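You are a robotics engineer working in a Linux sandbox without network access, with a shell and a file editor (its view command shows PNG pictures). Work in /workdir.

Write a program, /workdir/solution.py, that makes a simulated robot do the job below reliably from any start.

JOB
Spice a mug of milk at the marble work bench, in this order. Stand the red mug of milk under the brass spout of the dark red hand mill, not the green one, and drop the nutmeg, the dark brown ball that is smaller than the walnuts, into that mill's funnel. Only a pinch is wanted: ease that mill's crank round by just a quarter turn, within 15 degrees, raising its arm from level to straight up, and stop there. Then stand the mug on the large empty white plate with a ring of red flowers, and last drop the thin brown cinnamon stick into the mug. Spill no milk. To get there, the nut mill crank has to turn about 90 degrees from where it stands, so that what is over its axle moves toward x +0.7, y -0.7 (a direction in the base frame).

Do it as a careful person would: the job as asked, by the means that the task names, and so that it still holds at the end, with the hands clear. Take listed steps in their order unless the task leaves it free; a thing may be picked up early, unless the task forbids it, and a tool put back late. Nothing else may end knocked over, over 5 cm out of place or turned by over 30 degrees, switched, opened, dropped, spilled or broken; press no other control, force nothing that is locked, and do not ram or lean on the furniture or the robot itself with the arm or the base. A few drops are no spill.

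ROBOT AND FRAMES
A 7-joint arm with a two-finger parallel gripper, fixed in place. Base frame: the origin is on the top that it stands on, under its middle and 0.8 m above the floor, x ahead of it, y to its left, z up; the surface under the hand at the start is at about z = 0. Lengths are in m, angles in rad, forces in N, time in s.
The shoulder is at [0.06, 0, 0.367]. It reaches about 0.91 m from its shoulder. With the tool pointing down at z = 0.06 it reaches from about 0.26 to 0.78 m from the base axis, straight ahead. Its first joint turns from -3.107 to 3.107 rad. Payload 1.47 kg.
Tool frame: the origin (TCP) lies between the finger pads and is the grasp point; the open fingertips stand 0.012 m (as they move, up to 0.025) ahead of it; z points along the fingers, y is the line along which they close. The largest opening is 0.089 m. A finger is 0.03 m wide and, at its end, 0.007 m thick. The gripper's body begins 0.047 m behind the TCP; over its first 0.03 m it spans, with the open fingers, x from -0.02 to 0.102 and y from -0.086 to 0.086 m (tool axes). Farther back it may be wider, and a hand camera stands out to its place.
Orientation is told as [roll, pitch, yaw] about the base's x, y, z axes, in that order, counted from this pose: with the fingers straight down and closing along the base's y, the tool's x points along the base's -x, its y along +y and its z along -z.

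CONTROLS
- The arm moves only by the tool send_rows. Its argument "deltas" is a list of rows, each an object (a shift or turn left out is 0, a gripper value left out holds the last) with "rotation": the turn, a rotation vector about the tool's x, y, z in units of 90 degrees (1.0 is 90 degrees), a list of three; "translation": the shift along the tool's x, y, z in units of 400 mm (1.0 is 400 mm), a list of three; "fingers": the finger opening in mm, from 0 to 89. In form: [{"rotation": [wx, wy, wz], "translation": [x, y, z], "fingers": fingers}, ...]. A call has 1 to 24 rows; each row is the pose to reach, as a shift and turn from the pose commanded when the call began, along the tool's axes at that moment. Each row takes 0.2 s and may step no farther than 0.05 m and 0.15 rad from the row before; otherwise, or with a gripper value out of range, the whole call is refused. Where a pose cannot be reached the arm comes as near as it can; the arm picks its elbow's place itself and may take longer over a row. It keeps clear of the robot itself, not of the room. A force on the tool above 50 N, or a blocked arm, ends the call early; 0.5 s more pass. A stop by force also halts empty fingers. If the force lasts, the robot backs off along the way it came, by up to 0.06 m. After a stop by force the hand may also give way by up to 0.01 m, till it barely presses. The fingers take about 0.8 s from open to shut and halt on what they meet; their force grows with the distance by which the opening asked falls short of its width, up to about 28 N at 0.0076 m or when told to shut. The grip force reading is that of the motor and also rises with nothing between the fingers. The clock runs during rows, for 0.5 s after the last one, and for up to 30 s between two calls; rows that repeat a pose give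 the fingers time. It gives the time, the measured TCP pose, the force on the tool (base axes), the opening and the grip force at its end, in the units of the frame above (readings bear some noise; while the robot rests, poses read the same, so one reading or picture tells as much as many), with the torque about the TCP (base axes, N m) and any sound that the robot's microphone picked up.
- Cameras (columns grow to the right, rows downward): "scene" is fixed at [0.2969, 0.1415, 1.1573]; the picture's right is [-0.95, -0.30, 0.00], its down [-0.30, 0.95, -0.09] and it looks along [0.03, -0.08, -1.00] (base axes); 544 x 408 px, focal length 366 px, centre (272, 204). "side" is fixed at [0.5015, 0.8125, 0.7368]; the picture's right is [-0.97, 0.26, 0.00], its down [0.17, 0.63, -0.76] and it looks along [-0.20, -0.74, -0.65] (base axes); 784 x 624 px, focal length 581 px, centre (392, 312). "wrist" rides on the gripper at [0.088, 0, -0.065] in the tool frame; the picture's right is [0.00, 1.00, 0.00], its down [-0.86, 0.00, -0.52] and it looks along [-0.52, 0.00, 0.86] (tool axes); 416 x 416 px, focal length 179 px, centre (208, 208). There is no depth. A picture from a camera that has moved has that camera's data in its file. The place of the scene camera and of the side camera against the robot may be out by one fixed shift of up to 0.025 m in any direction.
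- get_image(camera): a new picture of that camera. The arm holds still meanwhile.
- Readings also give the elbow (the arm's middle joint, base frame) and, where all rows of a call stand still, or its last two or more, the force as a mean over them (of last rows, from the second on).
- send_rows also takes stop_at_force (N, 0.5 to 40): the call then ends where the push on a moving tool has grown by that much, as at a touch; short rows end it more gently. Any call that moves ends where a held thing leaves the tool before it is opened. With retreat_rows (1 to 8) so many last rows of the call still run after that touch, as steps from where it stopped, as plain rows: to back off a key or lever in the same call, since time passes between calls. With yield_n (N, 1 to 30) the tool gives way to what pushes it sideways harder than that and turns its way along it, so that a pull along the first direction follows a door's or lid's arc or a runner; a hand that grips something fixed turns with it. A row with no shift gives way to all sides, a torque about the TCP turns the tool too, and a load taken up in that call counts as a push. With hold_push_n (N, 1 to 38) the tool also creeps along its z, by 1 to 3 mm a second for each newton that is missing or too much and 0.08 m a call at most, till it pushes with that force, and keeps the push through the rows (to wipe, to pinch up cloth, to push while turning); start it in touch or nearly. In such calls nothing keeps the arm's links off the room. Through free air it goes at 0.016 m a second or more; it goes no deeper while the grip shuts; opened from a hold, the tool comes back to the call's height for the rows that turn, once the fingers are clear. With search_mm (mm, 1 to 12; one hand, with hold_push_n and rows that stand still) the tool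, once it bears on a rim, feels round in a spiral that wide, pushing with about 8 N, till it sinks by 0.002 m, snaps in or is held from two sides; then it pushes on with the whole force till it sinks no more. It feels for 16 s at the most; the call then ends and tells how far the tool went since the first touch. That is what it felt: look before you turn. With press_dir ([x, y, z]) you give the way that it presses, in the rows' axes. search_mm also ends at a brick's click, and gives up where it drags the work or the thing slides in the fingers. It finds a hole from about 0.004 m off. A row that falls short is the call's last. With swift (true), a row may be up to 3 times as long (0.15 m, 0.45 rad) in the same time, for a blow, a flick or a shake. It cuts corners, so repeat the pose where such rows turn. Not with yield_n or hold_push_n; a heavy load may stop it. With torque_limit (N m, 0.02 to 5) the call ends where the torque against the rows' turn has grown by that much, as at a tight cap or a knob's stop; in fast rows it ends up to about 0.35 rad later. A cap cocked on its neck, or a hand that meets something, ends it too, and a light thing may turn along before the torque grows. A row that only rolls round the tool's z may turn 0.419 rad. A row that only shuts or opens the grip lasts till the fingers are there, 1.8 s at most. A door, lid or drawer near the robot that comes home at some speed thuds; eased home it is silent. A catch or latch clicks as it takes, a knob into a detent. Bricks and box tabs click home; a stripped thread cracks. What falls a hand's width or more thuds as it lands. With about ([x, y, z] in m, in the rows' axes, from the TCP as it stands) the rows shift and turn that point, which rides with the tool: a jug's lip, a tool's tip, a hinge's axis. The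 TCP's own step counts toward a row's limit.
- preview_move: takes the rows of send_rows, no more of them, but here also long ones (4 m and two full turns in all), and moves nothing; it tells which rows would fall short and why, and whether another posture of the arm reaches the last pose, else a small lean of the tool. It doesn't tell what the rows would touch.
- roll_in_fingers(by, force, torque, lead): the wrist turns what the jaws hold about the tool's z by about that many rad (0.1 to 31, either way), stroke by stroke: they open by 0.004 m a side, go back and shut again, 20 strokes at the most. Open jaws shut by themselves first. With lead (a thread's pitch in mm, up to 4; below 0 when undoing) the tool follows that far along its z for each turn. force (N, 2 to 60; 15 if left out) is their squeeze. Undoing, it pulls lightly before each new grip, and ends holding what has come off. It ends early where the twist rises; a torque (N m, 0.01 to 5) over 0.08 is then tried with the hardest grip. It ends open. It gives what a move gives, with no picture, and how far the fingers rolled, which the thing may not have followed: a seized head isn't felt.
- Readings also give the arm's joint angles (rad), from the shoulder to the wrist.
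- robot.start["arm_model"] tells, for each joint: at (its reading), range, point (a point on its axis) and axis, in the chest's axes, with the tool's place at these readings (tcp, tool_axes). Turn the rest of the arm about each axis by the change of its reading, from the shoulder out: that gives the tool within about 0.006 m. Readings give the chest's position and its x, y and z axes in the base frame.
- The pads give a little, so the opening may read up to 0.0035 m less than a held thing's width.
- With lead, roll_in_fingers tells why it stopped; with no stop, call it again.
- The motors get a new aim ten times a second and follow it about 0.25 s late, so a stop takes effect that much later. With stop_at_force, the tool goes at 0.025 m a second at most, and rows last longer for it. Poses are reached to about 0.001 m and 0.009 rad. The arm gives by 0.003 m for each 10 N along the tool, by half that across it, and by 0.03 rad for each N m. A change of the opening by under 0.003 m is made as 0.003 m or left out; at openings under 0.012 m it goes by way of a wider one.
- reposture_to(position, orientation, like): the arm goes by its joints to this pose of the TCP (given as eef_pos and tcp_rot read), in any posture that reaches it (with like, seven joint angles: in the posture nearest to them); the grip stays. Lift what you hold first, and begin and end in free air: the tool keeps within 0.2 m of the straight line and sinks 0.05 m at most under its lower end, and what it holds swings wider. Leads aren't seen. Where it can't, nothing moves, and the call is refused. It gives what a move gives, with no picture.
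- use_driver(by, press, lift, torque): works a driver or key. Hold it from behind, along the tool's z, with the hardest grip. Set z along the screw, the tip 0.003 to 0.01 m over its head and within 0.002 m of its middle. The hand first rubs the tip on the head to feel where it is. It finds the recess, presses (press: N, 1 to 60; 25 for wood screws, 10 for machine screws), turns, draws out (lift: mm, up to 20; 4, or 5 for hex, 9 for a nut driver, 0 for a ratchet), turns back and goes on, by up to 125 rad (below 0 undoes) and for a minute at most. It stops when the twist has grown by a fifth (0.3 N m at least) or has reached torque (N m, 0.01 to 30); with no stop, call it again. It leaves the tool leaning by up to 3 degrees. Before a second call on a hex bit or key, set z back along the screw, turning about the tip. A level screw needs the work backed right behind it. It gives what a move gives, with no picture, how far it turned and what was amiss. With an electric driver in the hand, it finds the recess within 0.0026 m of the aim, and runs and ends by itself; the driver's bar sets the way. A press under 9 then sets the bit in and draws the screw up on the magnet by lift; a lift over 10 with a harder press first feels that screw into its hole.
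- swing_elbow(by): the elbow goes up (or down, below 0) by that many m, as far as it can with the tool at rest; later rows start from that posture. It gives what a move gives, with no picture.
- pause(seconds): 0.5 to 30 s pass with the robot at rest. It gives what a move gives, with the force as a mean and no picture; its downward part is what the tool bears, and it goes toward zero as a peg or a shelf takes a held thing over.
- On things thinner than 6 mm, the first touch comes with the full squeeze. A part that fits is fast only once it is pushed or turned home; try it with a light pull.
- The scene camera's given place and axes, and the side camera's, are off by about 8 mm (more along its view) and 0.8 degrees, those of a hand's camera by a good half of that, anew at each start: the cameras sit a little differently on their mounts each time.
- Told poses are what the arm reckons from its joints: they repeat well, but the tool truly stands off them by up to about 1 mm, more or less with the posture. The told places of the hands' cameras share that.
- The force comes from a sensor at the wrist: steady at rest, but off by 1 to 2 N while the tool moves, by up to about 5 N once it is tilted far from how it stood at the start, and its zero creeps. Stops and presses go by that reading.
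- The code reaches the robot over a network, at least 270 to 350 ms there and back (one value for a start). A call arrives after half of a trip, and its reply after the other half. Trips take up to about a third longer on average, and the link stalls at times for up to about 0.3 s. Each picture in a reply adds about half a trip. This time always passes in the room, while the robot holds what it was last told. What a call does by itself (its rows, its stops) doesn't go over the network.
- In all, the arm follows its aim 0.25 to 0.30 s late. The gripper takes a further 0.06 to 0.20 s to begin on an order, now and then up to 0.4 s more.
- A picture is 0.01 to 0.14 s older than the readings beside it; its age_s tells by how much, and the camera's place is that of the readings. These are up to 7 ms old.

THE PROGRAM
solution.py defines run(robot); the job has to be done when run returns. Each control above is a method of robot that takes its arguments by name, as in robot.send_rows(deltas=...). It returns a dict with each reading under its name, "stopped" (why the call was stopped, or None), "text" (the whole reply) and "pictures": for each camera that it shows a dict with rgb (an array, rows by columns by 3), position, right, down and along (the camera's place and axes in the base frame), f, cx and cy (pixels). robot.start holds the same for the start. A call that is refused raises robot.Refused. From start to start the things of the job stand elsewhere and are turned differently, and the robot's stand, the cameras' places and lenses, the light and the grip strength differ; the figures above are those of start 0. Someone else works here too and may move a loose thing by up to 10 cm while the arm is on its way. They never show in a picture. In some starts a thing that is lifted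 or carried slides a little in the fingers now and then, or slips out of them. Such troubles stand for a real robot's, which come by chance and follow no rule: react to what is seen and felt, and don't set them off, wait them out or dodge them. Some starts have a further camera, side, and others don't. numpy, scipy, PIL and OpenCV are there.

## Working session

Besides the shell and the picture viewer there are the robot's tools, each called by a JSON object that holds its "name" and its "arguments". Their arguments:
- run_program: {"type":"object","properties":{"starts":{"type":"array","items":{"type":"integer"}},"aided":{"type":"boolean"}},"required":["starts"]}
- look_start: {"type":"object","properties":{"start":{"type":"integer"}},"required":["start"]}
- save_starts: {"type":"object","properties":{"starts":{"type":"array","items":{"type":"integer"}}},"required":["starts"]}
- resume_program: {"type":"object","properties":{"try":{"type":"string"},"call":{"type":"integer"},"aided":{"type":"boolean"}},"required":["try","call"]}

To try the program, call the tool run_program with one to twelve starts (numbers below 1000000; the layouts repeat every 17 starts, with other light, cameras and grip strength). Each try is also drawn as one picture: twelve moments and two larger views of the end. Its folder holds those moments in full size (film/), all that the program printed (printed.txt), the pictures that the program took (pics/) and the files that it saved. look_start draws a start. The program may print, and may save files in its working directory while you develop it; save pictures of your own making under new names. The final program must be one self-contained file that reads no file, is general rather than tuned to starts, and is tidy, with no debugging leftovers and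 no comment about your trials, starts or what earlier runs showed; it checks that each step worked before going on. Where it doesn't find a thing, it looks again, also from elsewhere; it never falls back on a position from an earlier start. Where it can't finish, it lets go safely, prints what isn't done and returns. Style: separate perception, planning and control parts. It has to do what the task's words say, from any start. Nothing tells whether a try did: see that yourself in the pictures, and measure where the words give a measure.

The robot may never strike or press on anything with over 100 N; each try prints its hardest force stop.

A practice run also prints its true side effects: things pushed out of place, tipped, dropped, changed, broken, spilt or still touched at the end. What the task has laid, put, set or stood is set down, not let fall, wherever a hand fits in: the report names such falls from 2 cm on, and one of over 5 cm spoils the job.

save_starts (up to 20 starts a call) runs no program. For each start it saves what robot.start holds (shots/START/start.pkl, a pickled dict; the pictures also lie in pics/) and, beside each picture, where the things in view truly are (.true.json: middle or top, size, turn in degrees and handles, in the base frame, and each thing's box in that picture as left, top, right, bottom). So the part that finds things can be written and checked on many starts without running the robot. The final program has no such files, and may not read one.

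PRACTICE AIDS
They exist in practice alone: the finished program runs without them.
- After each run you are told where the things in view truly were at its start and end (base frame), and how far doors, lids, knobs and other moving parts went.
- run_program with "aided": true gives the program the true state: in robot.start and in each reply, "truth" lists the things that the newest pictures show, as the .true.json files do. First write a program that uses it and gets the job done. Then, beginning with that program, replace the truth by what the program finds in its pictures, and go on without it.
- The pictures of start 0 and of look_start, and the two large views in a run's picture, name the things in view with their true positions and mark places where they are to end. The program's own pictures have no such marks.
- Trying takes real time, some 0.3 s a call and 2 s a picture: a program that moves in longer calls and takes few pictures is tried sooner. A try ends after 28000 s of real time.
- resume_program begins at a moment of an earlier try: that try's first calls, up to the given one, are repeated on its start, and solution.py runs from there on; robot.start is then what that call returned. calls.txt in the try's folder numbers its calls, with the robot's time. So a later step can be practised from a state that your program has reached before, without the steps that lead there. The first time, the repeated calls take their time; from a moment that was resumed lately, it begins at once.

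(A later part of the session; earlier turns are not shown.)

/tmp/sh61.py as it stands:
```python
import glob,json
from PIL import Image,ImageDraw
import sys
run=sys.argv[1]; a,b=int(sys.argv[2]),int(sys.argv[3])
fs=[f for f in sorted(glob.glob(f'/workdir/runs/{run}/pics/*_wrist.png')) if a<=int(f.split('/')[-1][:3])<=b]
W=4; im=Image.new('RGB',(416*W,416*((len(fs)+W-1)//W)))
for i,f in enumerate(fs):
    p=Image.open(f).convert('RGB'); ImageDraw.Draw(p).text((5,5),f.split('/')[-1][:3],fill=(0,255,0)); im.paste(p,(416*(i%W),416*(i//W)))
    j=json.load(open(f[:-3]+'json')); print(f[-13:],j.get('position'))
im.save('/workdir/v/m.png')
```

{"name": "run_program", "arguments": {"starts": [67,68,69,71,72,73,74,75,76,77,78,79]}}

```text
start 67: the program ran to its end; ended at 320 s after 197 calls; force stops 0; side effects: none; picture: runs/013_start67/film.png
truly, at the start (base frame, m): enamel mug middle [0.289, 0.017, 0.038], turned 167.0 degrees; spot under the nut mill spout top [0.3, -0.515, 0.0], turned 180.0 degrees; nutmeg middle [0.296, -0.097, 0.009], turned -23.0 degrees; nut mill hopper top [0.3, -0.62, 0.23], turned 180.0 degrees; nut mill crank middle [0.188, -0.558, 0.19], turned to -0.0 degrees (shut 0.0, open 360.0); dessert plate middle [0.52, -0.022, 0.011], turned 23.0 degrees; cinnamon stick middle [0.178, -0.106, 0.005], turned -53.0 degrees; coffee mill crank middle [-0.081, -0.62, 0.263], turned to 90.0 degrees (shut 0.0, open 360.0)
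truly, at the end (base frame, m): enamel mug middle [0.524, -0.008, 0.044], turned 78.0 degrees; spot under the nut mill spout top [0.3, -0.515, 0.0], turned 180.0 degrees; nutmeg middle [-12.552, -25.446, -100.802], turned -100.0 degrees; nut mill hopper top [0.3, -0.62, 0.23], turned 180.0 degrees; nut mill crank middle [0.188, -0.619, 0.253], turned to 88.6 degrees (shut 0.0, open 360.0); dessert plate middle [0.52, -0.022, 0.011], turned 23.0 degrees; cinnamon stick middle [0.526, -0.022, 0.025], turned -61.0 degrees; bench cloth middle [0.569, -0.247, 0.001], its own corners [[0.647, -0.166, 0.001], [0.486, -0.175, 0.001], [0.484, -0.181, 0.002], [0.644, -0.168, 0.003]], 56% lying open; garlic clove middle [0.25, -0.11, 0.011], turned 180.0 degrees; rock salt lump middle [0.715, -0.25, 0.012], turned 180.0 degrees; rock salt lump middle [0.737, -0.237, 0.012], turned 60.0 degrees; salt saucer middle [0.73, -0.25, 0.008], turned 179.0 degrees; rock salt lump middle [0.737, -0.263, 0.012], turned -60.0 degrees
truly, parts that move: nut mill crank turns from 0 (shut) to 360 (open) degrees: -0 at the start, -0 to 88.6 on the way, 88.6 at the end; coffee mill crank turns from 0 (shut) to 360 (open) degrees: 90 at the start, 90 to 90 on the way, 90 at the end; nutcracker lever turns from -75 (shut) to 11 (open) degrees: -75 at the start, -75 to -75 on the way, -75 at the end
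Trouble: the mug has slid in the fingers.
The job is done.

start 68: the program ran to its end; ended at 270 s after 152 calls; force stops 0; side effects: none; picture: runs/013_start68/film.png
truly, at the start (base frame, m): enamel mug middle [0.447, 0.094, 0.038], turned 28.0 degrees; spot under the nut mill spout top [0.576, -0.152, 0.0], turned -135.0 degrees; nutmeg middle [0.231, 0.21, 0.009], turned -155.0 degrees; nut mill hopper top [0.651, -0.226, 0.23], turned -135.0 degrees; nut mill crank middle [0.527, -0.261, 0.19], turned to -0.0 degrees (shut 0.0, open 360.0); dessert plate middle [0.354, 0.316, 0.011], turned -169.0 degrees; cinnamon stick middle [0.217, -0.005, 0.005], turned 2.0 degrees
truly, at the end (base frame, m): enamel mug middle [0.356, 0.332, 0.044], turned 88.0 degrees; spot under the nut mill spout top [0.576, -0.152, 0.0], turned -135.0 degrees; nutmeg middle [9.128, -26.874, -100.793], turned 160.0 degrees; nut mill hopper top [0.651, -0.226, 0.23], turned -135.0 degrees; nut mill crank middle [0.57, -0.304, 0.253], turned to 88.4 degrees (shut 0.0, open 360.0); dessert plate middle [0.354, 0.316, 0.011], turned -169.0 degrees; cinnamon stick middle [0.356, 0.317, 0.022], turned -46.0 degrees; garlic clove middle [0.255, 0.099, 0.011], turned -135.0 degrees; bench cloth middle [0.577, 0.228, 0.001], its own corners [[0.574, 0.341, 0.001], [0.467, 0.22, 0.001], [0.47, 0.214, 0.002], [0.574, 0.337, 0.003]], 56% lying open; rock salt lump middle [0.682, 0.329, 0.012], turned -135.0 degrees; rock salt lump middle [0.689, 0.354, 0.012], turned 105.0 degrees; salt saucer middle [0.693, 0.34, 0.008], turned -136.0 degrees; rock salt lump middle [0.707, 0.336, 0.012], turned -15.0 degrees
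truly, parts that move: nut mill crank turns from 0 (shut) to 360 (open) degrees: -0 at the start, -0 to 88.4 on the way, 88.4 at the end; nutcracker lever turns from -75 (shut) to 11 (open) degrees: -75 at the start, -75 to -75 on the way, -75 at the end; coffee mill crank turns from 0 (shut) to 360 (open) degrees: 90 at the start, 90 to 90 on the way, 90 at the end
The job is done.

start 69: the program ran to its end; ended at 310 s after 180 calls; force stops 0; side effects: none; picture: runs/013_start69/film.png
truly, at the start (base frame, m): enamel mug middle [0.411, 0.142, 0.038], turned -153.0 degrees; spot under the nut mill spout top [0.576, -0.152, 0.0], turned -135.0 degrees; nutmeg middle [0.385, -0.028, 0.009], turned 130.0 degrees; nut mill hopper top [0.651, -0.226, 0.23], turned -135.0 degrees; nut mill crank middle [0.527, -0.261, 0.19], turned to -0.0 degrees (shut 0.0, open 360.0); dessert plate middle [0.346, 0.35, 0.011], turned 74.0 degrees; cinnamon stick middle [0.418, 0.023, 0.005], turned -114.0 degrees
truly, at the end (base frame, m): enamel mug middle [0.351, 0.34, 0.044], turned -62.0 degrees; spot under the nut mill spout top [0.576, -0.152, 0.0], turned -135.0 degrees; nutmeg middle [9.124, -26.879, -100.8], turned -157.0 degrees; nut mill hopper top [0.651, -0.226, 0.23], turned -135.0 degrees; nut mill crank middle [0.57, -0.304, 0.253], turned to 88.1 degrees (shut 0.0, open 360.0); dessert plate middle [0.346, 0.35, 0.011], turned 74.0 degrees; cinnamon stick middle [0.343, 0.355, 0.025], turned -32.0 degrees; bench cloth middle [0.577, 0.228, 0.001], its own corners [[0.574, 0.34, 0.001], [0.467, 0.22, 0.001], [0.47, 0.214, 0.002], [0.574, 0.337, 0.003]], 56% lying open; garlic clove middle [0.255, 0.099, 0.011], turned -135.0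 degrees; rock salt lump middle [0.682, 0.329, 0.012], turned -135.0 degrees; salt saucer middle [0.693, 0.339, 0.008], turned -136.0 degrees; rock salt lump middle [0.707, 0.336, 0.012], turned -15.0 degrees
truly, parts that move: nut mill crank turns from 0 (shut) to 360 (open) degrees: -0 at the start, -0.5 to 88.1 on the way, 88.1 at the end; nutcracker lever turns from -75 (shut) to 11 (open) degrees: -75 at the start, -75 to -75 on the way, -75 at the end; coffee mill crank turns from 0 (shut) to 360 (open) degrees: 90 at the start, 90 to 90 on the way, 90 at the end; coffee machine start button slides from 0 (shut) to 2 (open) mm: -0 at the start, -0 to -0 on the way, -0 at the end
Trouble: the mug has slid in the fingers.
The job is done.

start 71: the program ran to its end; ended at 325 s after 181 calls; force stops 0; side effects: none; picture: runs/013_start71/film.png
truly, at the start (base frame, m): enamel mug middle [0.439, 0.144, 0.038], turned -129.0 degrees; spot under the nut mill spout top [0.576, -0.152, 0.0], turned -135.0 degrees; nutmeg middle [0.541, 0.114, 0.009], turned 7.0 degrees; nut mill hopper top [0.651, -0.226, 0.23], turned -135.0 degrees; nut mill crank middle [0.527, -0.261, 0.19], turned to -0.0 degrees (shut 0.0, open 360.0); dessert plate middle [0.375, 0.339, 0.011], turned 149.0 degrees; cinnamon stick middle [0.196, 0.077, 0.005], turned -110.0 degrees; tea glass middle [0.733, -0.164, 0.712], turned -58.0 degrees; tea glass middle [0.668, -0.225, 0.712], turned -80.0 degrees
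truly, at the end (base frame, m): enamel mug middle [0.382, 0.326, 0.044], turned -73.0 degrees; spot under the nut mill spout top [0.576, -0.152, 0.0], turned -135.0 degrees; nutmeg middle [9.135, -26.872, -100.799], turned -113.0 degrees; nut mill hopper top [0.651, -0.226, 0.23], turned -135.0 degrees; nut mill crank middle [0.571, -0.305, 0.253], turned to 89.4 degrees (shut 0.0, open 360.0); dessert plate middle [0.375, 0.339, 0.011], turned 149.0 degrees; cinnamon stick middle [0.381, 0.342, 0.023], turned -69.0 degrees; bench cloth middle [0.574, 0.217, 0.001], its own corners [[0.573, 0.33, 0.001], [0.465, 0.211, 0.001], [0.467, 0.205, 0.002], [0.573, 0.326, 0.003]], 56% lying open; garlic clove middle [0.255, 0.099, 0.011], turned -135.0 degrees; rock salt lump middle [0.682, 0.329, 0.012], turned -135.0 degrees; rock salt lump middle [0.689, 0.354, 0.012], turned 105.0 degrees; salt saucer middle [0.693, 0.34, 0.008], turned -136.0 degrees; rock salt lump middle [0.707, 0.336, 0.012], turned -15.0 degrees; walnut middle [0.733, 0.139, 0.025], turned -50.0 degrees
truly, parts that move: nut mill crank turns from 0 (shut) to 360 (open) degrees: -0 at the start, -0 to 89.4 on the way, 89.4 at the end; nutcracker lever turns from -75 (shut) to 11 (open) degrees: -75 at the start, -75 to -75 on the way, -75 at the end; coffee mill crank turns from 0 (shut) to 360 (open) degrees: 90 at the start, 90 to 90 on the way, 90 at the end; coffee machine start button slides from 0 (shut) to 2 (open) mm: -0 at the start, -0 to -0 on the way, -0 at the end
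Trouble: the mug has slid in the fingers.
The job is done.

start 72: the program ran to its end; ended at 287 s after 170 calls; force stops 0; side effects: none; picture: runs/013_start72/film.png
truly, at the start (base frame, m): enamel mug middle [0.261, 0.238, 0.038], turned -179.0 degrees; spot under the nut mill spout top [0.612, -0.117, 0.0], turned -135.0 degrees; nutmeg middle [0.195, 0.026, 0.009], turned 103.0 degrees; nut mill hopper top [0.686, -0.191, 0.23], turned -135.0 degrees; nut mill crank middle [0.563, -0.226, 0.19], turned to -0.0 degrees (shut 0.0, open 360.0); dessert plate middle [0.51, 0.542, 0.011], turned -153.0 degrees; cinnamon stick middle [0.357, 0.12, 0.005], turned 43.0 degrees; coffee mill crank middle [0.417, -0.46, 0.263], turned to 90.0 degrees (shut 0.0, open 360.0)
truly, at the end (base frame, m): enamel mug middle [0.525, 0.536, 0.044], turned -14.0 degrees; spot under the nut mill spout top [0.612, -0.117, 0.0], turned -135.0 degrees; nutmeg middle [9.168, -26.84, -100.8], turned 37.0 degrees; nut mill hopper top [0.686, -0.191, 0.23], turned -135.0 degrees; nut mill crank middle [0.605, -0.268, 0.253], turned to 87.4 degrees (shut 0.0, open 360.0); dessert plate middle [0.51, 0.542, 0.011], turned -153.0 degrees; cinnamon stick middle [0.507, 0.542, 0.022], turned 73.0 degrees; rock salt lump middle [0.724, 0.389, 0.012], turned 105.0 degrees; rock salt lump middle [0.718, 0.364, 0.012], turned -135.0 degrees; salt saucer middle [0.728, 0.375, 0.008], turned -136.0 degrees; rock salt lump middle [0.743, 0.371, 0.012], turned -15.0 degrees; bench cloth middle [0.612, 0.264, 0.001], its own corners [[0.609, 0.376, 0.001], [0.503, 0.255, 0.001], [0.505, 0.25, 0.002], [0.609, 0.372, 0.003]], 56% lying open; brass mortar middle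 [0.841, 0.29, 0.039], turned -135.0 degrees
truly, parts that move: nut mill crank turns from 0 (shut) to 360 (open) degrees: -0 at the start, -1 to 87.4 on the way, 87.4 at the end; coffee mill crank turns from 0 (shut) to 360 (open) degrees: 90 at the start, 90 to 90 on the way, 90 at the end; nutcracker lever turns from -75 (shut) to 11 (open) degrees: -75 at the start, -75 to -75 on the way, -75 at the end
The job is done.

start 73: the program ran to its end; ended at 280 s after 162 calls; force stops 0; side effects: none; picture: runs/013_start73/film.png
truly, at the start (base frame, m): enamel mug middle [0.317, -0.027, 0.038], turned 82.0 degrees; spot under the nut mill spout top [0.576, -0.152, 0.0], turned -135.0 degrees; nutmeg middle [0.356, 0.176, 0.009], turned 112.0 degrees; nut mill hopper top [0.651, -0.226, 0.23], turned -135.0 degrees; nut mill crank middle [0.527, -0.261, 0.19], turned to -0.0 degrees (shut 0.0, open 360.0); dessert plate middle [0.473, 0.489, 0.011], turned -58.0 degrees; cinnamon stick middle [0.201, 0.224, 0.005], turned 166.0 degrees
truly, at the end (base frame, m): enamel mug middle [0.463, 0.481, 0.044], turned -143.0 degrees; spot under the nut mill spout top [0.576, -0.152, 0.0], turned -135.0 degrees; nutmeg middle [9.122, -26.876, -100.8], turned 151.0 degrees; nut mill hopper top [0.651, -0.226, 0.23], turned -135.0 degrees; nut mill crank middle [0.571, -0.305, 0.253], turned to 89.5 degrees (shut 0.0, open 360.0); dessert plate middle [0.473, 0.489, 0.011], turned -58.0 degrees; cinnamon stick middle [0.476, 0.491, 0.024], turned 170.0 degrees; rock salt lump middle [0.689, 0.354, 0.012], turned 105.0 degrees; rock salt lump middle [0.682, 0.329, 0.012], turned -135.0 degrees; salt saucer middle [0.693, 0.34,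 0.008], turned -136.0 degrees; rock salt lump middle [0.707, 0.336, 0.012], turned -15.0 degrees; bench cloth middle [0.577, 0.228, 0.001], its own corners [[0.574, 0.341, 0.001], [0.467, 0.22, 0.001], [0.47, 0.214, 0.002], [0.574, 0.337, 0.003]], 56% lying open
truly, parts that move: nut mill crank turns from 0 (shut) to 360 (open) degrees: -0 at the start, -0 to 89.5 on the way, 89.5 at the end; nutcracker lever turns from -75 (shut) to 11 (open) degrees: -75 at the start, -75 to -75 on the way, -75 at the end; coffee mill crank turns from 0 (shut) to 360 (open) degrees: 90 at the start, 90 to 90 on the way, 90 at the end; coffee machine start button slides from 0 (shut) to 2 (open) mm: -0 at the start, -0 to -0 on the way, -0 at the end
The job is done.

start 74: the program ran to its end; ended at 298 s after 169 calls; force stops 0; side effects: none; picture: runs/013_start74/film.png
truly, at the start (base frame, m): enamel mug middle [0.401, -0.092, 0.038], turned -124.0 degrees; spot under the nut mill spout top [0.576, 0.082, 0.0], turned -45.0 degrees; nutmeg middle [0.421, -0.381, 0.009], turned 119.0 degrees; nut mill hopper top [0.65, 0.156, 0.23], turned -45.0 degrees; nut mill crank middle [0.685, 0.033, 0.19], turned to -0.0 degrees (shut 0.0, open 360.0); dessert plate middle [0.165, -0.175, 0.011], turned 51.0 degrees; cinnamon stick middle [0.31, -0.329, 0.005], turned -117.0 degrees
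truly, at the end (base frame, m): enamel mug middle [0.165, -0.208, 0.044], turned -114.0 degrees; spot under the nut mill spout top [0.576, 0.082, 0.0], turned -45.0 degrees; nutmeg middle [27.3, 8.636, -100.799], turned -102.0 degrees; nut mill hopper top [0.65, 0.156, 0.23], turned -45.0 degrees; nut mill crank middle [0.729, 0.077, 0.253], turned to 89.6 degrees (shut 0.0, open 360.0); dessert plate middle [0.165, -0.175, 0.011], turned 51.0 degrees; cinnamon stick middle [0.173, -0.195, 0.026], turned -137.0 degrees; garlic clove middle [0.325, -0.24, 0.011], turned -45.0 degrees; bench cloth middle [0.196, 0.082, 0.001], its own corners [[0.084, 0.079, 0.001], [0.204, -0.027, 0.001], [0.21, -0.025, 0.002], [0.088, 0.079, 0.003]], 56% lying open; soup spoon middle [0.53, -0.261, 0.003], turned 45.0 degrees
truly, parts that move: nut mill crank turns from 0 (shut) to 360 (open) degrees: -0 at the start, -0 to 89.6 on the way, 89.6 at the end; nutcracker lever turns from -75 (shut) to 11 (open) degrees: -75 at the start, -75 to -75 on the way, -75 at the end; coffee mill crank turns from 0 (shut) to 360 (open) degrees: 90 at the start, 90 to 90 on the way, 90 at the end; coffee machine start button slides from 0 (shut) to 2 (open) mm: -0 at the start, -0 to -0 on the way, -0 at the end
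The job is done.

start 75: the program ran to its end; ended at 321 s after 177 calls; force stops 0; side effects: none; picture: runs/013_start75/film.png
truly, at the start (base frame, m): enamel mug middle [0.432, 0.078, 0.038], turned 140.0 degrees; spot under the nut mill spout top [0.576, -0.152, 0.0], turned -135.0 degrees; nutmeg middle [0.261, -0.043, 0.009], turned -73.0 degrees; nut mill hopper top [0.651, -0.226, 0.23], turned -135.0 degrees; nut mill crank middle [0.527, -0.261, 0.19], turned to -0.0 degrees (shut 0.0, open 360.0); dessert plate middle [0.308, 0.252, 0.011], turned -142.0 degrees; cinnamon stick middle [0.29, 0.03, 0.005], turned -111.0 degrees
truly, at the end (base frame, m): enamel mug middle [0.314, 0.239, 0.044], turned -63.0 degrees; spot under the nut mill spout top [0.576, -0.152, 0.0], turned -135.0 degrees; nutmeg middle [9.123, -26.861, -100.796], turned -154.0 degrees; nut mill hopper top [0.651, -0.226, 0.23], turned -135.0 degrees; nut mill crank middle [0.569, -0.303, 0.252], turned to 86.9 degrees (shut 0.0, open 360.0); dessert plate middle [0.308, 0.252, 0.011], turned -142.0 degrees; cinnamon stick middle [0.304, 0.25, 0.025], turned -26.0 degrees; garlic clove middle [0.255, 0.099, 0.011], turned -135.0 degrees; bench cloth middle [0.577, 0.228, 0.001], its own corners [[0.574, 0.341, 0.001], [0.467, 0.22, 0.001], [0.47, 0.214, 0.002], [0.574, 0.337, 0.003]], 56% lying open; rock salt lump middle [0.682, 0.329, 0.012], turned -135.0 degrees; soup spoon middle [0.233, -0.106, 0.003], turned -45.0 degrees; rock salt lump middle [0.689, 0.354, 0.012], turned 105.0 degrees; salt saucer middle [0.693, 0.34, 0.008], turned -136.0 degrees; rock salt lump middle [0.707, 0.336, 0.012], turned -15.0 degrees
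truly, parts that move: nut mill crank turns from 0 (shut) to 360 (open) degrees: -0 at the start, -0 to 86.9 on the way, 86.9 at the end; nutcracker lever turns from -75 (shut) to 11 (open) degrees: -75 at the start, -75 to -75 on the way, -75 at the end; coffee mill crank turns from 0 (shut) to 360 (open) degrees: 90 at the start, 90 to 90 on the way, 90 at the end; coffee machine start button slides from 0 (shut) to 2 (open) mm: -0 at the start, -0 to -0 on the way, -0 at the end
Trouble: the arm did not get through (stopped in row 6: the held thing left the tool; the commanded pose is now the measured one).
The job is done.

start 76: the program ran to its end; ended at 257 s after 152 calls; force stops 0; side effects: none; picture: runs/013_start76/film.png
truly, at the start (base frame, m): enamel mug middle [0.484, 0.083, 0.038], turned -90.0 degrees; spot under the nut mill spout top [0.576, -0.152, 0.0], turned -135.0 degrees; nutmeg middle [0.319, 0.258, 0.009], turned 111.0 degrees; nut mill hopper top [0.651, -0.226, 0.23], turned -135.0 degrees; nut mill crank middle [0.527, -0.261, 0.19], turned to -0.0 degrees (shut 0.0, open 360.0); dessert plate middle [0.443, 0.424, 0.011], turned 101.0 degrees; cinnamon stick middle [0.277, 0.212, 0.005], turned -107.0 degrees; tea glass middle [0.668, -0.225, 0.712], turned -80.0 degrees; tea glass middle [0.733, -0.164, 0.712], turned -58.0 degrees; tea glass middle [0.795, -0.103, 0.712], turned -87.0 degrees; coffee mill crank middle [0.381, -0.496, 0.263], turned to 90.0 degrees (shut 0.0, open 360.0)
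truly, at the end (base frame, m): enamel mug middle [0.456, 0.42, 0.044], turned -14.0 degrees; spot under the nut mill spout top [0.576, -0.152, 0.0], turned -135.0 degrees; nutmeg middle [9.131, -26.873, -100.806], turned 29.0 degrees; nut mill hopper top [0.651, -0.226, 0.23], turned -135.0 degrees; nut mill crank middle [0.57, -0.303, 0.253], turned to 87.4 degrees (shut 0.0, open 360.0); dessert plate middle [0.443, 0.424, 0.011], turned 101.0 degrees; cinnamon stick middle [0.446, 0.425, 0.023], turned -98.0 degrees; bench cloth middle [0.577, 0.228, 0.001], its own corners [[0.574, 0.341, 0.001], [0.467, 0.22, 0.001], [0.47, 0.214, 0.002], [0.574, 0.337, 0.003]], 56% lying open; rock salt lump middle [0.689, 0.354, 0.012], turned 105.0 degrees; rock salt lump middle [0.682, 0.329, 0.012], turned -135.0 degrees; salt saucer middle [0.693, 0.34, 0.008], turned -136.0 degrees; rock salt lump middle [0.707, 0.336, 0.012], turned -15.0 degrees; garlic clove middle [0.255, 0.099, 0.011], turned -135.0 degrees; brass mortar middle [0.806, 0.255, 0.039], turned -135.0 degrees; walnut middle [0.733, 0.139, 0.025], turned -50.0 degrees
truly, parts that move: nut mill crank turns from 0 (shut) to 360 (open) degrees: -0 at the start, -0.6 to 87.4 on the way, 87.4 at the end; coffee mill crank turns from 0 (shut) to 360 (open) degrees: 90 at the start, 90 to 90 on the way, 90 at the end; nutcracker lever turns from -75 (shut) to 11 (open) degrees: -75 at the start, -75 to -75 on the way, -75 at the end
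The job is done.

start 77: the program ran to its end; ended at 279 s after 163 calls; force stops 0; side effects: none; picture: runs/013_start77/film.png
truly, at the start (base frame, m): enamel mug middle [0.374, 0.188, 0.038], turned -140.0 degrees; spot under the nut mill spout top [0.612, -0.117, 0.0], turned -135.0 degrees; nutmeg middle [0.357, -0.027, 0.009], turned -35.0 degrees; nut mill hopper top [0.686, -0.191, 0.23], turned -135.0 degrees; nut mill crank middle [0.563, -0.226, 0.19], turned to -0.0 degrees (shut 0.0, open 360.0); dessert plate middle [0.518, 0.497, 0.011], turned 98.0 degrees; cinnamon stick middle [0.213, 0.195, 0.005], turned 14.0 degrees
truly, at the end (base frame, m): enamel mug middle [0.532, 0.502, 0.044], turned 16.0 degrees; spot under the nut mill spout top [0.612, -0.117, 0.0], turned -135.0 degrees; nutmeg middle [9.171, -26.834, -100.797], turned -90.0 degrees; nut mill hopper top [0.686, -0.191, 0.23], turned -135.0 degrees; nut mill crank middle [0.605, -0.268, 0.253], turned to 87.9 degrees (shut 0.0, open 360.0); dessert plate middle [0.518, 0.497, 0.011], turned 98.0 degrees; cinnamon stick middle [0.518, 0.502, 0.025], turned 13.0 degrees; rock salt lump middle [0.724, 0.389, 0.012], turned 105.0 degrees; rock salt lump middle [0.718, 0.364, 0.012], turned -135.0 degrees; salt saucer middle [0.728, 0.375, 0.008], turned -136.0 degrees; bench cloth middle [0.612, 0.264, 0.001], its own corners [[0.609, 0.376, 0.001], [0.503, 0.255, 0.001], [0.505, 0.25, 0.002], [0.609, 0.372, 0.003]], 56% lying open; rock salt lump middle [0.743, 0.371, 0.012], turned -15.0 degrees; brass mortar middle [0.841, 0.29, 0.039], turned -135.0 degrees
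truly, parts that move: nut mill crank turns from 0 (shut) to 360 (open) degrees: -0 at the start, -0.6 to 87.9 on the way, 87.9 at the end; nutcracker lever turns from -75 (shut) to 11 (open) degrees: -75 at the start, -75 to -75 on the way, -75 at the end; coffee mill crank turns from 0 (shut) to 360 (open) degrees: 90 at the start, 90 to 90 on the way, 90 at the end; coffee machine start button slides from 0 (shut) to 2 (open) mm: -0 at the start, -0 to -0 on the way, -0 at the end
The job is done.

start 78: the program ran to its end; ended at 514 s after 300 calls; force stops 0; side effects: enamel mug tipped; spilled 103 ml or g; something was spilt; picture: runs/013_start78/film.png
truly, at the start (base frame, m): enamel mug middle [0.459, 0.028, 0.038], turned -102.0 degrees; spot under the nut mill spout top [0.541, -0.187, 0.0], turned -135.0 degrees; nutmeg middle [0.331, -0.021, 0.009], turned -111.0 degrees; nut mill hopper top [0.615, -0.262, 0.23], turned -135.0 degrees; nut mill crank middle [0.492, -0.296, 0.19], turned to -0.0 degrees (shut 0.0, open 360.0); dessert plate middle [0.401, 0.333, 0.011], turned 139.0 degrees; cinnamon stick middle [0.278, 0.119, 0.005], turned -148.0 degrees
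truly, at the end (base frame, m): enamel mug middle [0.38, 0.121, 0.031], turned -96.0 degrees; spot under the nut mill spout top [0.541, -0.187, 0.0], turned -135.0 degrees; nutmeg middle [9.095, -26.904, -100.791], turned -170.0 degrees; nut mill hopper top [0.615, -0.262, 0.23], turned -135.0 degrees; nut mill crank middle [0.535, -0.339, 0.253], turned to 88.7 degrees (shut 0.0, open 360.0); dessert plate middle [0.401, 0.333, 0.011], turned 138.0 degrees; cinnamon stick middle [0.278, 0.119, 0.005], turned -148.0 degrees; coffee cup middle [-0.006, -0.317, 0.033], turned -165.0 degrees; coffee saucer middle [0.004, -0.315, 0.008], turned -135.0 degrees; coffee cup middle [0.078, -0.23, 0.033], turned -179.0 degrees; shelled walnut middle [-0.318, -0.36, 0.015], turned -135.0 degrees; coffee saucer middle [0.088, -0.23, 0.008], turned -133.0 degrees; kernel dish middle [-0.332, -0.375, 0.016], turned -135.0 degrees; shelled walnut middle [-0.348, -0.389, 0.014], turned -134.0 degrees; teaspoon middle [-0.078, -0.417, 0.003], turned -45.0 degrees
truly, parts that move: nut mill crank turns from 0 (shut) to 360 (open) degrees: -0 at the start, -0 to 88.7 on the way, 88.7 at the end; nutcracker lever turns from -75 (shut) to 11 (open) degrees: -75 at the start, -75 to -75 on the way, -75 at the end; coffee mill crank turns from 0 (shut) to 360 (open) degrees: 90 at the start, 90 to 90 on the way, 90 at the end; coffee machine start button slides from 0 (shut) to 2 (open) mm: -0 at the start, -0 to -0 on the way, -0 at the end
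Trouble: the mug has slid in the fingers.
Trouble: the mug is not where it was seen.
Trouble: the mug is nowhere to be seen.
Trouble: the mug's handle is not to be seen.
Trouble: the mug is nowhere to be seen.
Trouble: the mug is nowhere to be seen.
Not done: stand the mug on the plate; drop the cinnamon stick into the mug; leave the mug standing on the plate.

start 79: the program ran to its end; ended at 274 s after 162 calls; force stops 0; side effects: none; picture: runs/013_start79/film.png
truly, at the start (base frame, m): enamel mug middle [0.436, 0.1, 0.038], turned -91.0 degrees; spot under the nut mill spout top [0.612, -0.117, 0.0], turned -135.0 degrees; nutmeg middle [0.293, -0.023, 0.009], turned -57.0 degrees; nut mill hopper top [0.686, -0.191, 0.23], turned -135.0 degrees; nut mill crank middle [0.563, -0.226, 0.19], turned to -0.0 degrees (shut 0.0, open 360.0); dessert plate middle [0.583, 0.564, 0.011], turned 132.0 degrees; cinnamon stick middle [0.353, 0.239, 0.005], turned -15.0 degrees
truly, at the end (base frame, m): enamel mug middle [0.59, 0.576, 0.044], turned 63.0 degrees; spot under the nut mill spout top [0.612, -0.117, 0.0], turned -135.0 degrees; nutmeg middle [9.164, -26.829, -100.802], turned -53.0 degrees; nut mill hopper top [0.686, -0.191, 0.23], turned -135.0 degrees; nut mill crank middle [0.607, -0.27, 0.253], turned to 89.9 degrees (shut 0.0, open 360.0); dessert plate middle [0.583, 0.564, 0.011], turned 132.0 degrees; cinnamon stick middle [0.586, 0.561, 0.026], turned 34.0 degrees; rock salt lump middle [0.724, 0.389, 0.012], turned 105.0 degrees; rock salt lump middle [0.718, 0.364, 0.012], turned -135.0 degrees; salt saucer middle [0.728, 0.375, 0.008], turned -136.0 degrees; rock salt lump middle [0.743, 0.371, 0.012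], turned -15.0 degrees; bench cloth middle [0.612, 0.263, 0.001], its own corners [[0.61, 0.376, 0.001], [0.503, 0.255, 0.001], [0.505, 0.25, 0.002], [0.609, 0.372, 0.003]], 56% lying open; brass mortar middle [0.841, 0.29, 0.039], turned -135.0 degrees
truly, parts that move: nut mill crank turns from 0 (shut) to 360 (open) degrees: -0 at the start, -0.1 to 89.9 on the way, 89.9 at the end; nutcracker lever turns from -75 (shut) to 11 (open) degrees: -75 at the start, -75 to -75 on the way, -75 at the end; coffee mill crank turns from 0 (shut) to 360 (open) degrees: 90 at the start, 90 to 90 on the way, 90 at the end
The job is done.
```

```bash
cd /workdir; cp solution.py /tmp/solution_013.py; sed -n 80,140p runs/013_start78/calls.txt | awk '{printf "%s:%s:%s  ", $1,$2,$4}'; echo; ls runs/013_start78/pics | grep png | tr '\n' ' ' | sed 's/_wrist.png//g'; python3 /tmp/sh61.py 013_start78 105 160
```

```text
80:153.7:send_rows  81:155.3:send_rows  82:155.7:get_image  83:158.8:reposture_to  84:160.7:reposture_to  85:161.0:get_image  86:162.6:send_rows  87:167.1:send_rows  88:169.1:send_rows  89:171.6:send_rows  90:171.9:get_image  91:173.7:send_rows  92:174.0:get_image  93:175.8:send_rows  94:176.1:get_image  95:177.9:send_rows  96:178.2:get_image  97:180.1:send_rows  98:181.4:pause  99:181.7:get_image  100:183.9:send_rows  101:186.1:send_rows  102:187.1:send_rows  103:188.7:reposture_to  104:190.1:reposture_to  105:190.4:get_image  106:192.9:reposture_to  107:193.2:get_image  108:197.1:reposture_to  109:199.5:reposture_to  110:199.8:get_image  111:206.4:reposture_to  112:206.7:get_image  113:208.0:reposture_to  114:208.3:get_image  115:210.3:reposture_to  116:210.6:get_image  117:212.3:reposture_to  118:212.6:get_image  119:214.5:reposture_to  120:214.8:get_image  121:216.7:reposture_to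  122:217.0:get_image  123:218.6:reposture_to  124:218.9:get_image  125:224.5:reposture_to  126:224.8:get_image  127:227.2:reposture_to  128:227.5:get_image  129:230.8:reposture_to  130:231.1:get_image  131:237.5:reposture_to  132:237.8:get_image  133:239.4:reposture_to  134:239.7:get_image  135:245.2:reposture_to  136:245.5:get_image  137:247.9:reposture_to  138:248.2:get_image  139:251.9:reposture_to  140:252.2:get_image  
000_scene.png 000_side.png 000 003 005 008 010 013 015 019 024 028 034 037 039 041 044 046 048 052 054 057 063 066 079 085 089 092 102 106 112 114 116 119 122 129 131 135 137 139 142 144 146 148 150 153 155 157 160 162 164 166 169 171 173 176 178 180 182 185 187 191 193 196 198 200 202 204 207 209 211 213 216 220 222 224 228 235 237 239 241 243 246 248 250 252 254 256 259 263 266 268 270 273 275 278 280 282 285 287 289 291 296 303 306 310 312 314 317 319 321 323 325 329 331 333 335 340 106_wrist.png [0.468, -0.0281, 0.1099]
112_wrist.png [0.4864, -0.0687, 0.0553]
114_wrist.png [0.4733, -0.0379, 0.0567]
116_wrist.png [0.4587, -0.0081, 0.0559]
119_wrist.png [0.4572, -0.0035, 0.0843]
122_wrist.png [0.455, 0.0222, 0.0848]
129_wrist.png [0.4045, 0.3725, 0.2681]
131_wrist.png [0.6151, -0.0138, 0.2437]
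135_wrist.png [0.4849, -0.1222, 0.3567]
137_wrist.png [0.4994, -0.0226, 0.3567]
139_wrist.png [0.505, -0.0267, 0.3567]
142_wrist.png [0.3039, 0.0365, 0.3572]
144_wrist.png [0.322, -0.0827, 0.3244]
146_wrist.png [0.4488, 0.1365, 0.2756]
148_wrist.png [0.3861, 0.1748, 0.3566]
150_wrist.png [0.3484, 0.1541, 0.2675]
153_wrist.png [0.3844, -0.0426, 0.1104]
155_wrist.png [0.5027, 0.1333, 0.2437]
157_wrist.png [0.3833, 0.0787, 0.3565]
160_wrist.png [0.346, 0.173, 0.3566]
```

View /workdir/v/m.png

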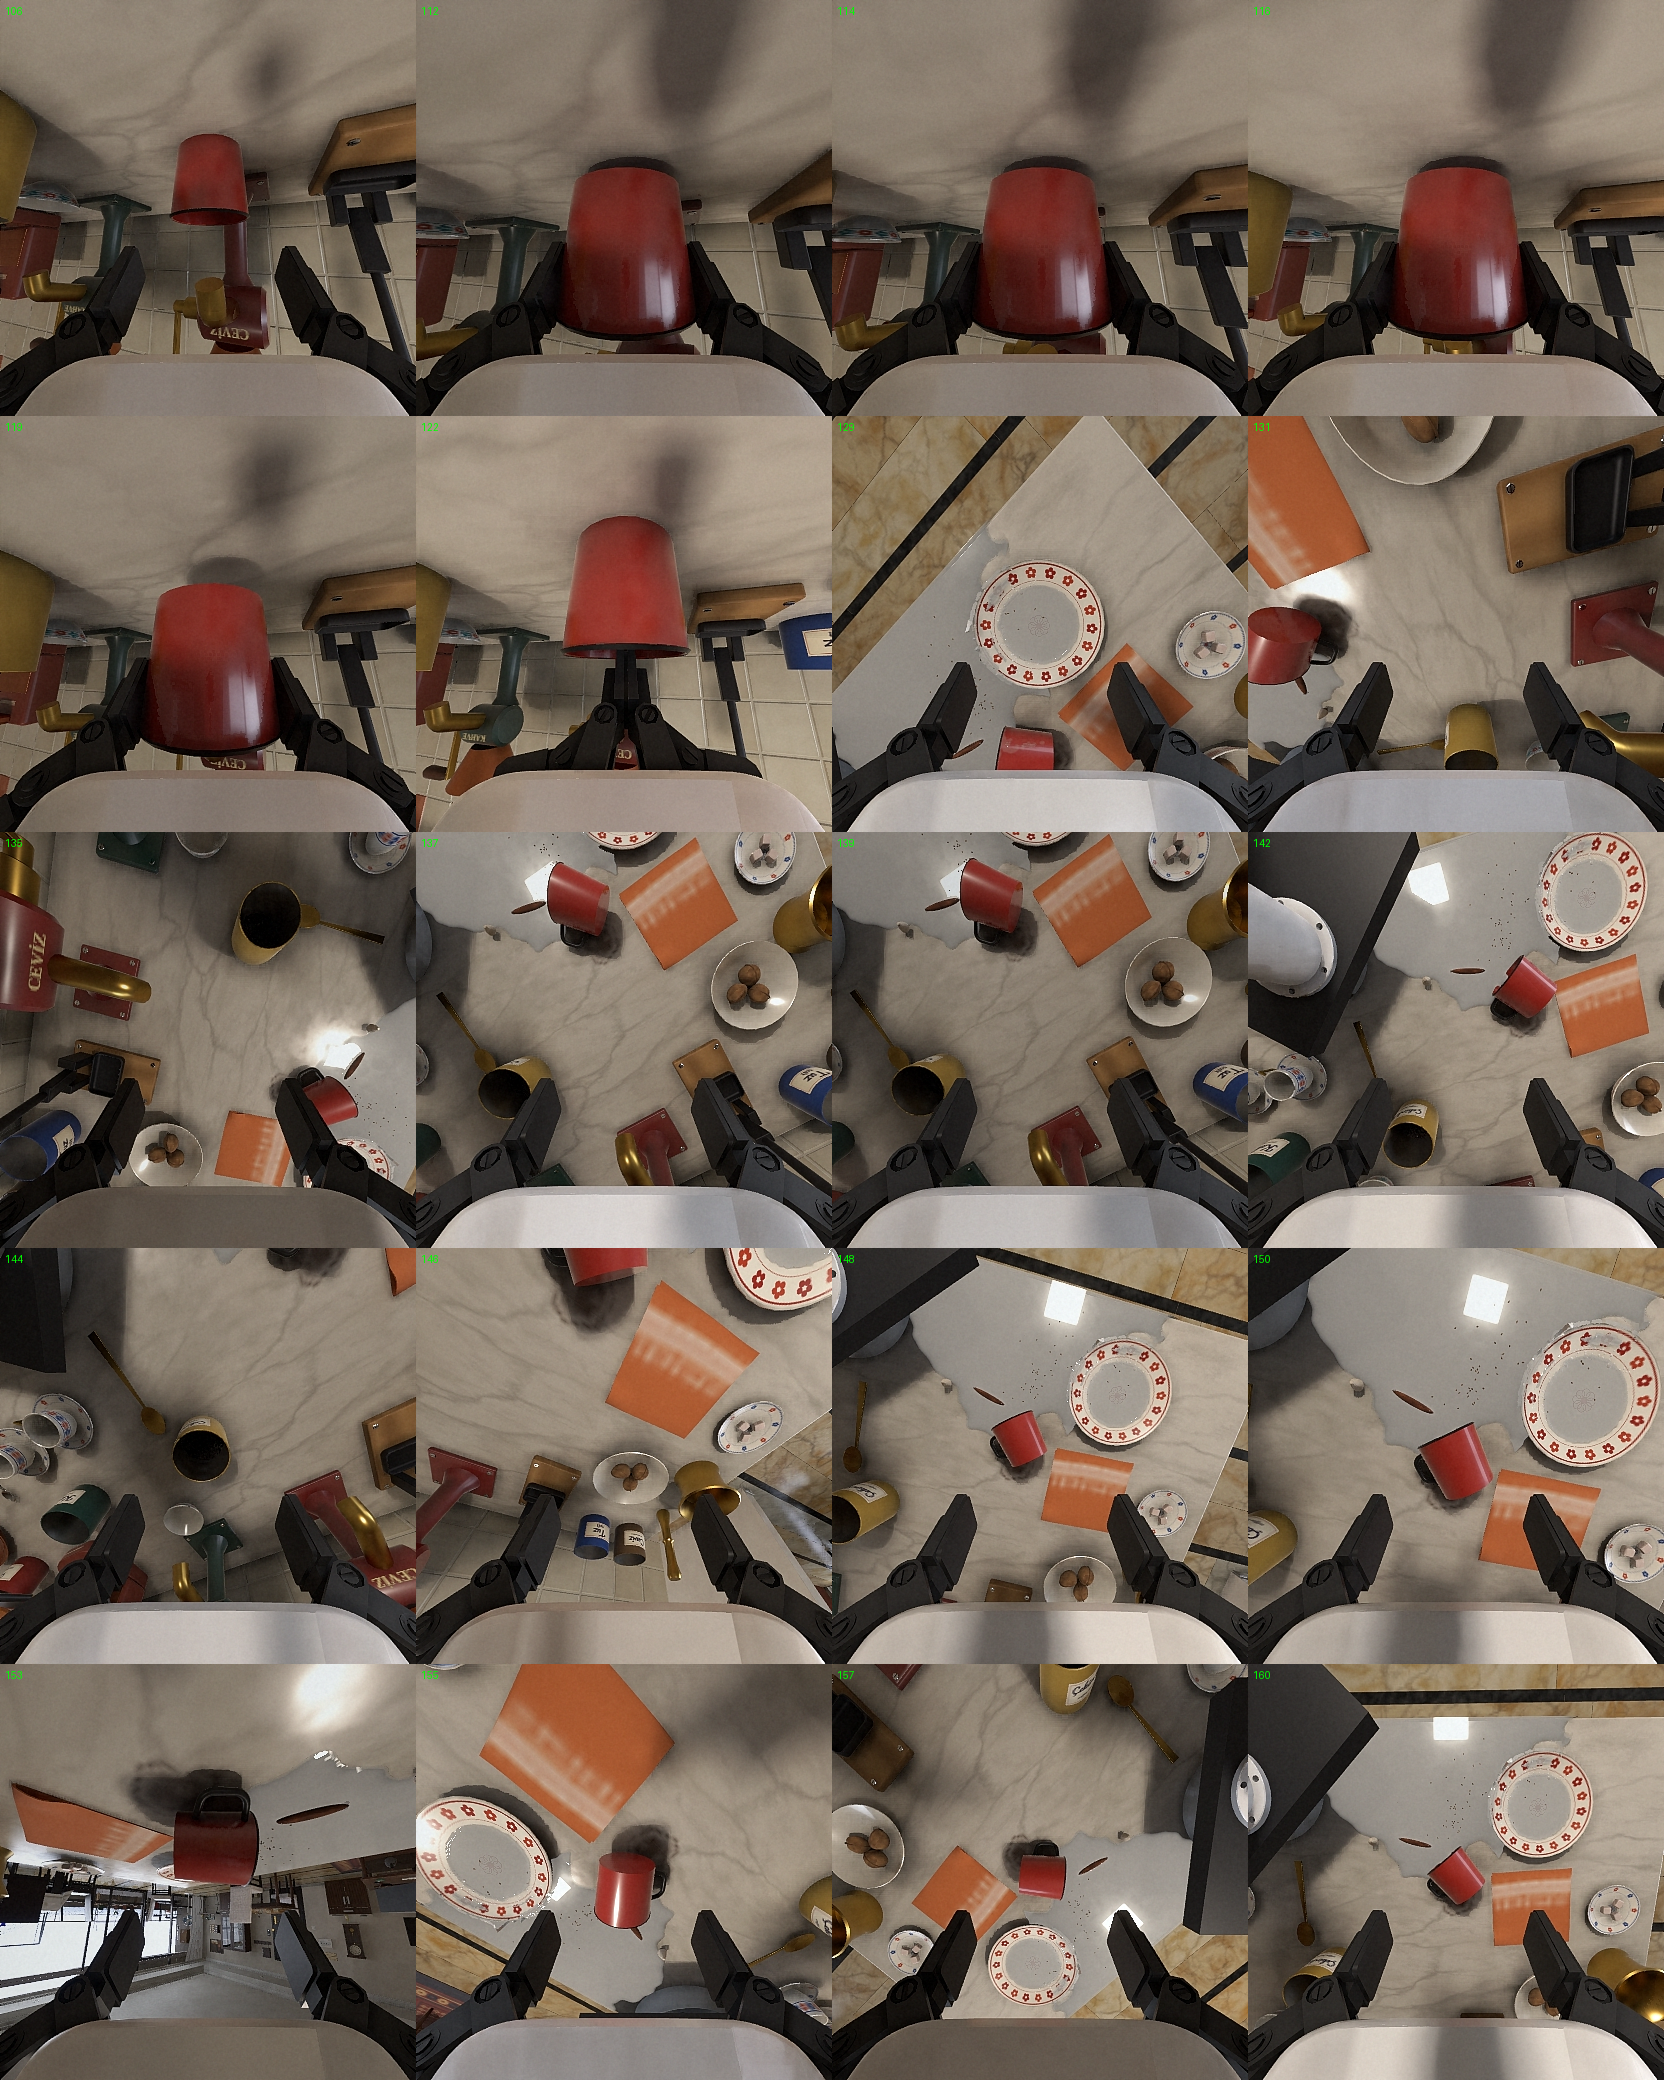

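```bash
cd /workdir; ls runs/013_start78/film runs/013_start75/film | tr '\n' ' '; echo; cat runs/013_start78/pics/122_wrist.json; echo; awk '{printf "%s:%s:%s ", $1,$2,substr($4,1,4)}' runs/013_start75/calls.txt | cut -c1-2900; python3 - <<'E'
from PIL import Image,ImageDraw
import glob
a=Image.open('/workdir/runs/013_start78/pics/122_wrist.png').convert('RGB').crop((110,80,310,340)).resize((600,780),Image.LANCZOS)
fs=[f for f in sorted(glob.glob('/workdir/runs/013_start78/film/*.png')) if 150<int(f.split('_')[-1][:-5])<230]
im=Image.new('RGB',(600+544,820)); im.paste(a,(0,0))
for i,f in enumerate(fs[:2]):
    p=Image.open(f).convert('RGB').resize((544,408)); ImageDraw.Draw(p).text((5,5),f.split('/')[-1],fill=(0,255,0)); im.paste(p,(600,410*i))
im.save('/workdir/v/a.png')
fs=sorted(glob.glob('/workdir/runs/013_start75/pics/*_wrist.png'))[9:]
W=10; im=Image.new('RGB',(166*W,166*((len(fs)+W-1)//W)))
for i,f in enumerate(fs):
    p=Image.open(f).convert('RGB').resize((166,166)); ImageDraw.Draw(p).text((3,3),f.split('/')[-1][:3],fill=(0,255,0)); im.paste(p,(166*(i%W),166*(i//W)))
im.save('/workdir/v/b.png')
E
```

```text
runs/013_start75/film: 00_0s.png 01_22s.png 02_45s.png 03_72s.png 04_91s.png 05_110s.png 06_139s.png 07_164s.png 08_198s.png 09_233s.png 10_275s.png 11_321s.png  runs/013_start78/film: 00_0s.png 01_27s.png 02_66s.png 03_85s.png 04_109s.png 05_138s.png 06_178s.png 07_224s.png 08_281s.png 09_332s.png 10_418s.png 11_514s.png 
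{"position": [0.455, 0.0222, 0.0848], "right": [0.861, 0.5085, 0.0013], "down": [0.1235, -0.2118, 0.9695], "along": [0.4933, -0.8346, -0.2452], "f": 179.0, "cx": 208.0, "cy": 208.0, "age_s": 0.02}
1:7.0:repo 2:7.5:get_ 3:10.1:repo 4:10.5:get_ 5:14.8:repo 6:18.9:repo 7:19.2:get_ 8:22.0:repo 9:22.4:get_ 10:29.3:repo 11:29.7:get_ 12:31.9:repo 13:32.2:get_ 14:39.3:repo 15:39.7:get_ 16:41.8:repo 17:43.7:repo 18:45.3:repo 19:45.7:get_ 20:58.9:repo 21:61.9:repo 22:63.4:repo 23:63.9:get_ 24:65.6:send 25:70.2:send 26:72.3:send 27:74.7:send 28:75.0:get_ 29:76.6:send 30:77.0:get_ 31:78.9:send 32:79.3:get_ 33:81.3:send 34:81.7:get_ 35:83.6:send 36:84.0:get_ 37:86.0:send 38:86.3:get_ 39:88.3:send 40:88.7:get_ 41:90.7:send 42:91.0:get_ 43:93.0:send 44:93.4:get_ 45:95.3:send 46:95.7:get_ 47:97.7:send 48:98.1:get_ 49:100.1:send 50:100.4:get_ 51:103.2:send 52:105.0:send 53:105.3:get_ 54:107.3:send 55:107.7:get_ 56:109.6:send 57:110.0:get_ 58:112.0:send 59:113.4:send 60:115.7:send 61:118.6:repo 62:119.0:get_ 63:123.0:repo 64:123.5:get_ 65:125.8:send 66:128.8:send 67:129.9:send 68:131.5:send 69:132.8:send 70:134.1:send 71:136.7:send 72:139.2:send 73:141.2:send 74:142.8:repo 75:143.2:get_ 76:146.8:repo 77:147.2:get_ 78:152.3:repo 79:152.6:get_ 80:155.0:send 81:158.0:send 82:159.2:send 83:161.1:send 84:162.4:send 85:163.8:send 86:166.3:send 87:171.4:send 88:171.8:get_ 89:174.5:send 90:176.0:send 91:178.2:send 92:179.9:send 93:180.2:get_ 94:184.5:repo 95:186.4:repo 96:186.8:get_ 97:189.3:repo 98:191.5:repo 99:191.9:get_ 100:194.0:send 101:198.4:send 102:200.0:send 103:205.5:send 104:207.5:send 105:209.8:send 106:211.6:send 107:211.9:get_ 108:215.7:repo 109:216.1:get_ 110:221.6:repo 111:222.0:get_ 112:223.7:send 113:228.3:send 114:230.4:send 115:233.1:send 116:233.4:get_ 117:235.4:send 118:235.8:get_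 119:237.8:send 120:238.3:get_ 121:240.2:send 122:240.6:get_ 123:242.7:send 124:243.1:get_ 125:245.2:send 126:245.5:get_ 127:247.5:send 128:247.9:get_ 129:250.4:send 130:250.7:get_ 131:252.9:send 132:253.2:get_ 133:255.3:send 134:255.7:get_ 135:257.8:send 136:258.2:get_ 137:260.2:send 138:260.6:get_ 139:262.5:send 140:262.9:get_ 141:264.8:send 142:265.2:get_ 143:267.9:send 144:268.3:get_ 145:270.4:send 146:270.8:get_ 147:272.7:send 148:273.1:get_ 149:273.7:get_ 150:275.1:send 151:275.5:get_ 152:278.5:send 153:280.1:send 154:282.5:send 155:284.8:repo 156:285.2:get_ 157:285.9:get_ 158:287.8:repo 159:288.3:get_ 160:291.0:repo 161:291.4:get_ 162:293.9:send 163:296.8:send 164:297.9:send 165:299.4:send 166:301.3:send 167:303.8:send 168:309.5:send 169:309.9:get_ 170:312.6:send 171:314.1:send 172:316.2:send 173:318.0:send 174:319.4:repo 175:319.7:get_ 176:320.3:get_ 177:320.9:get_ 
```

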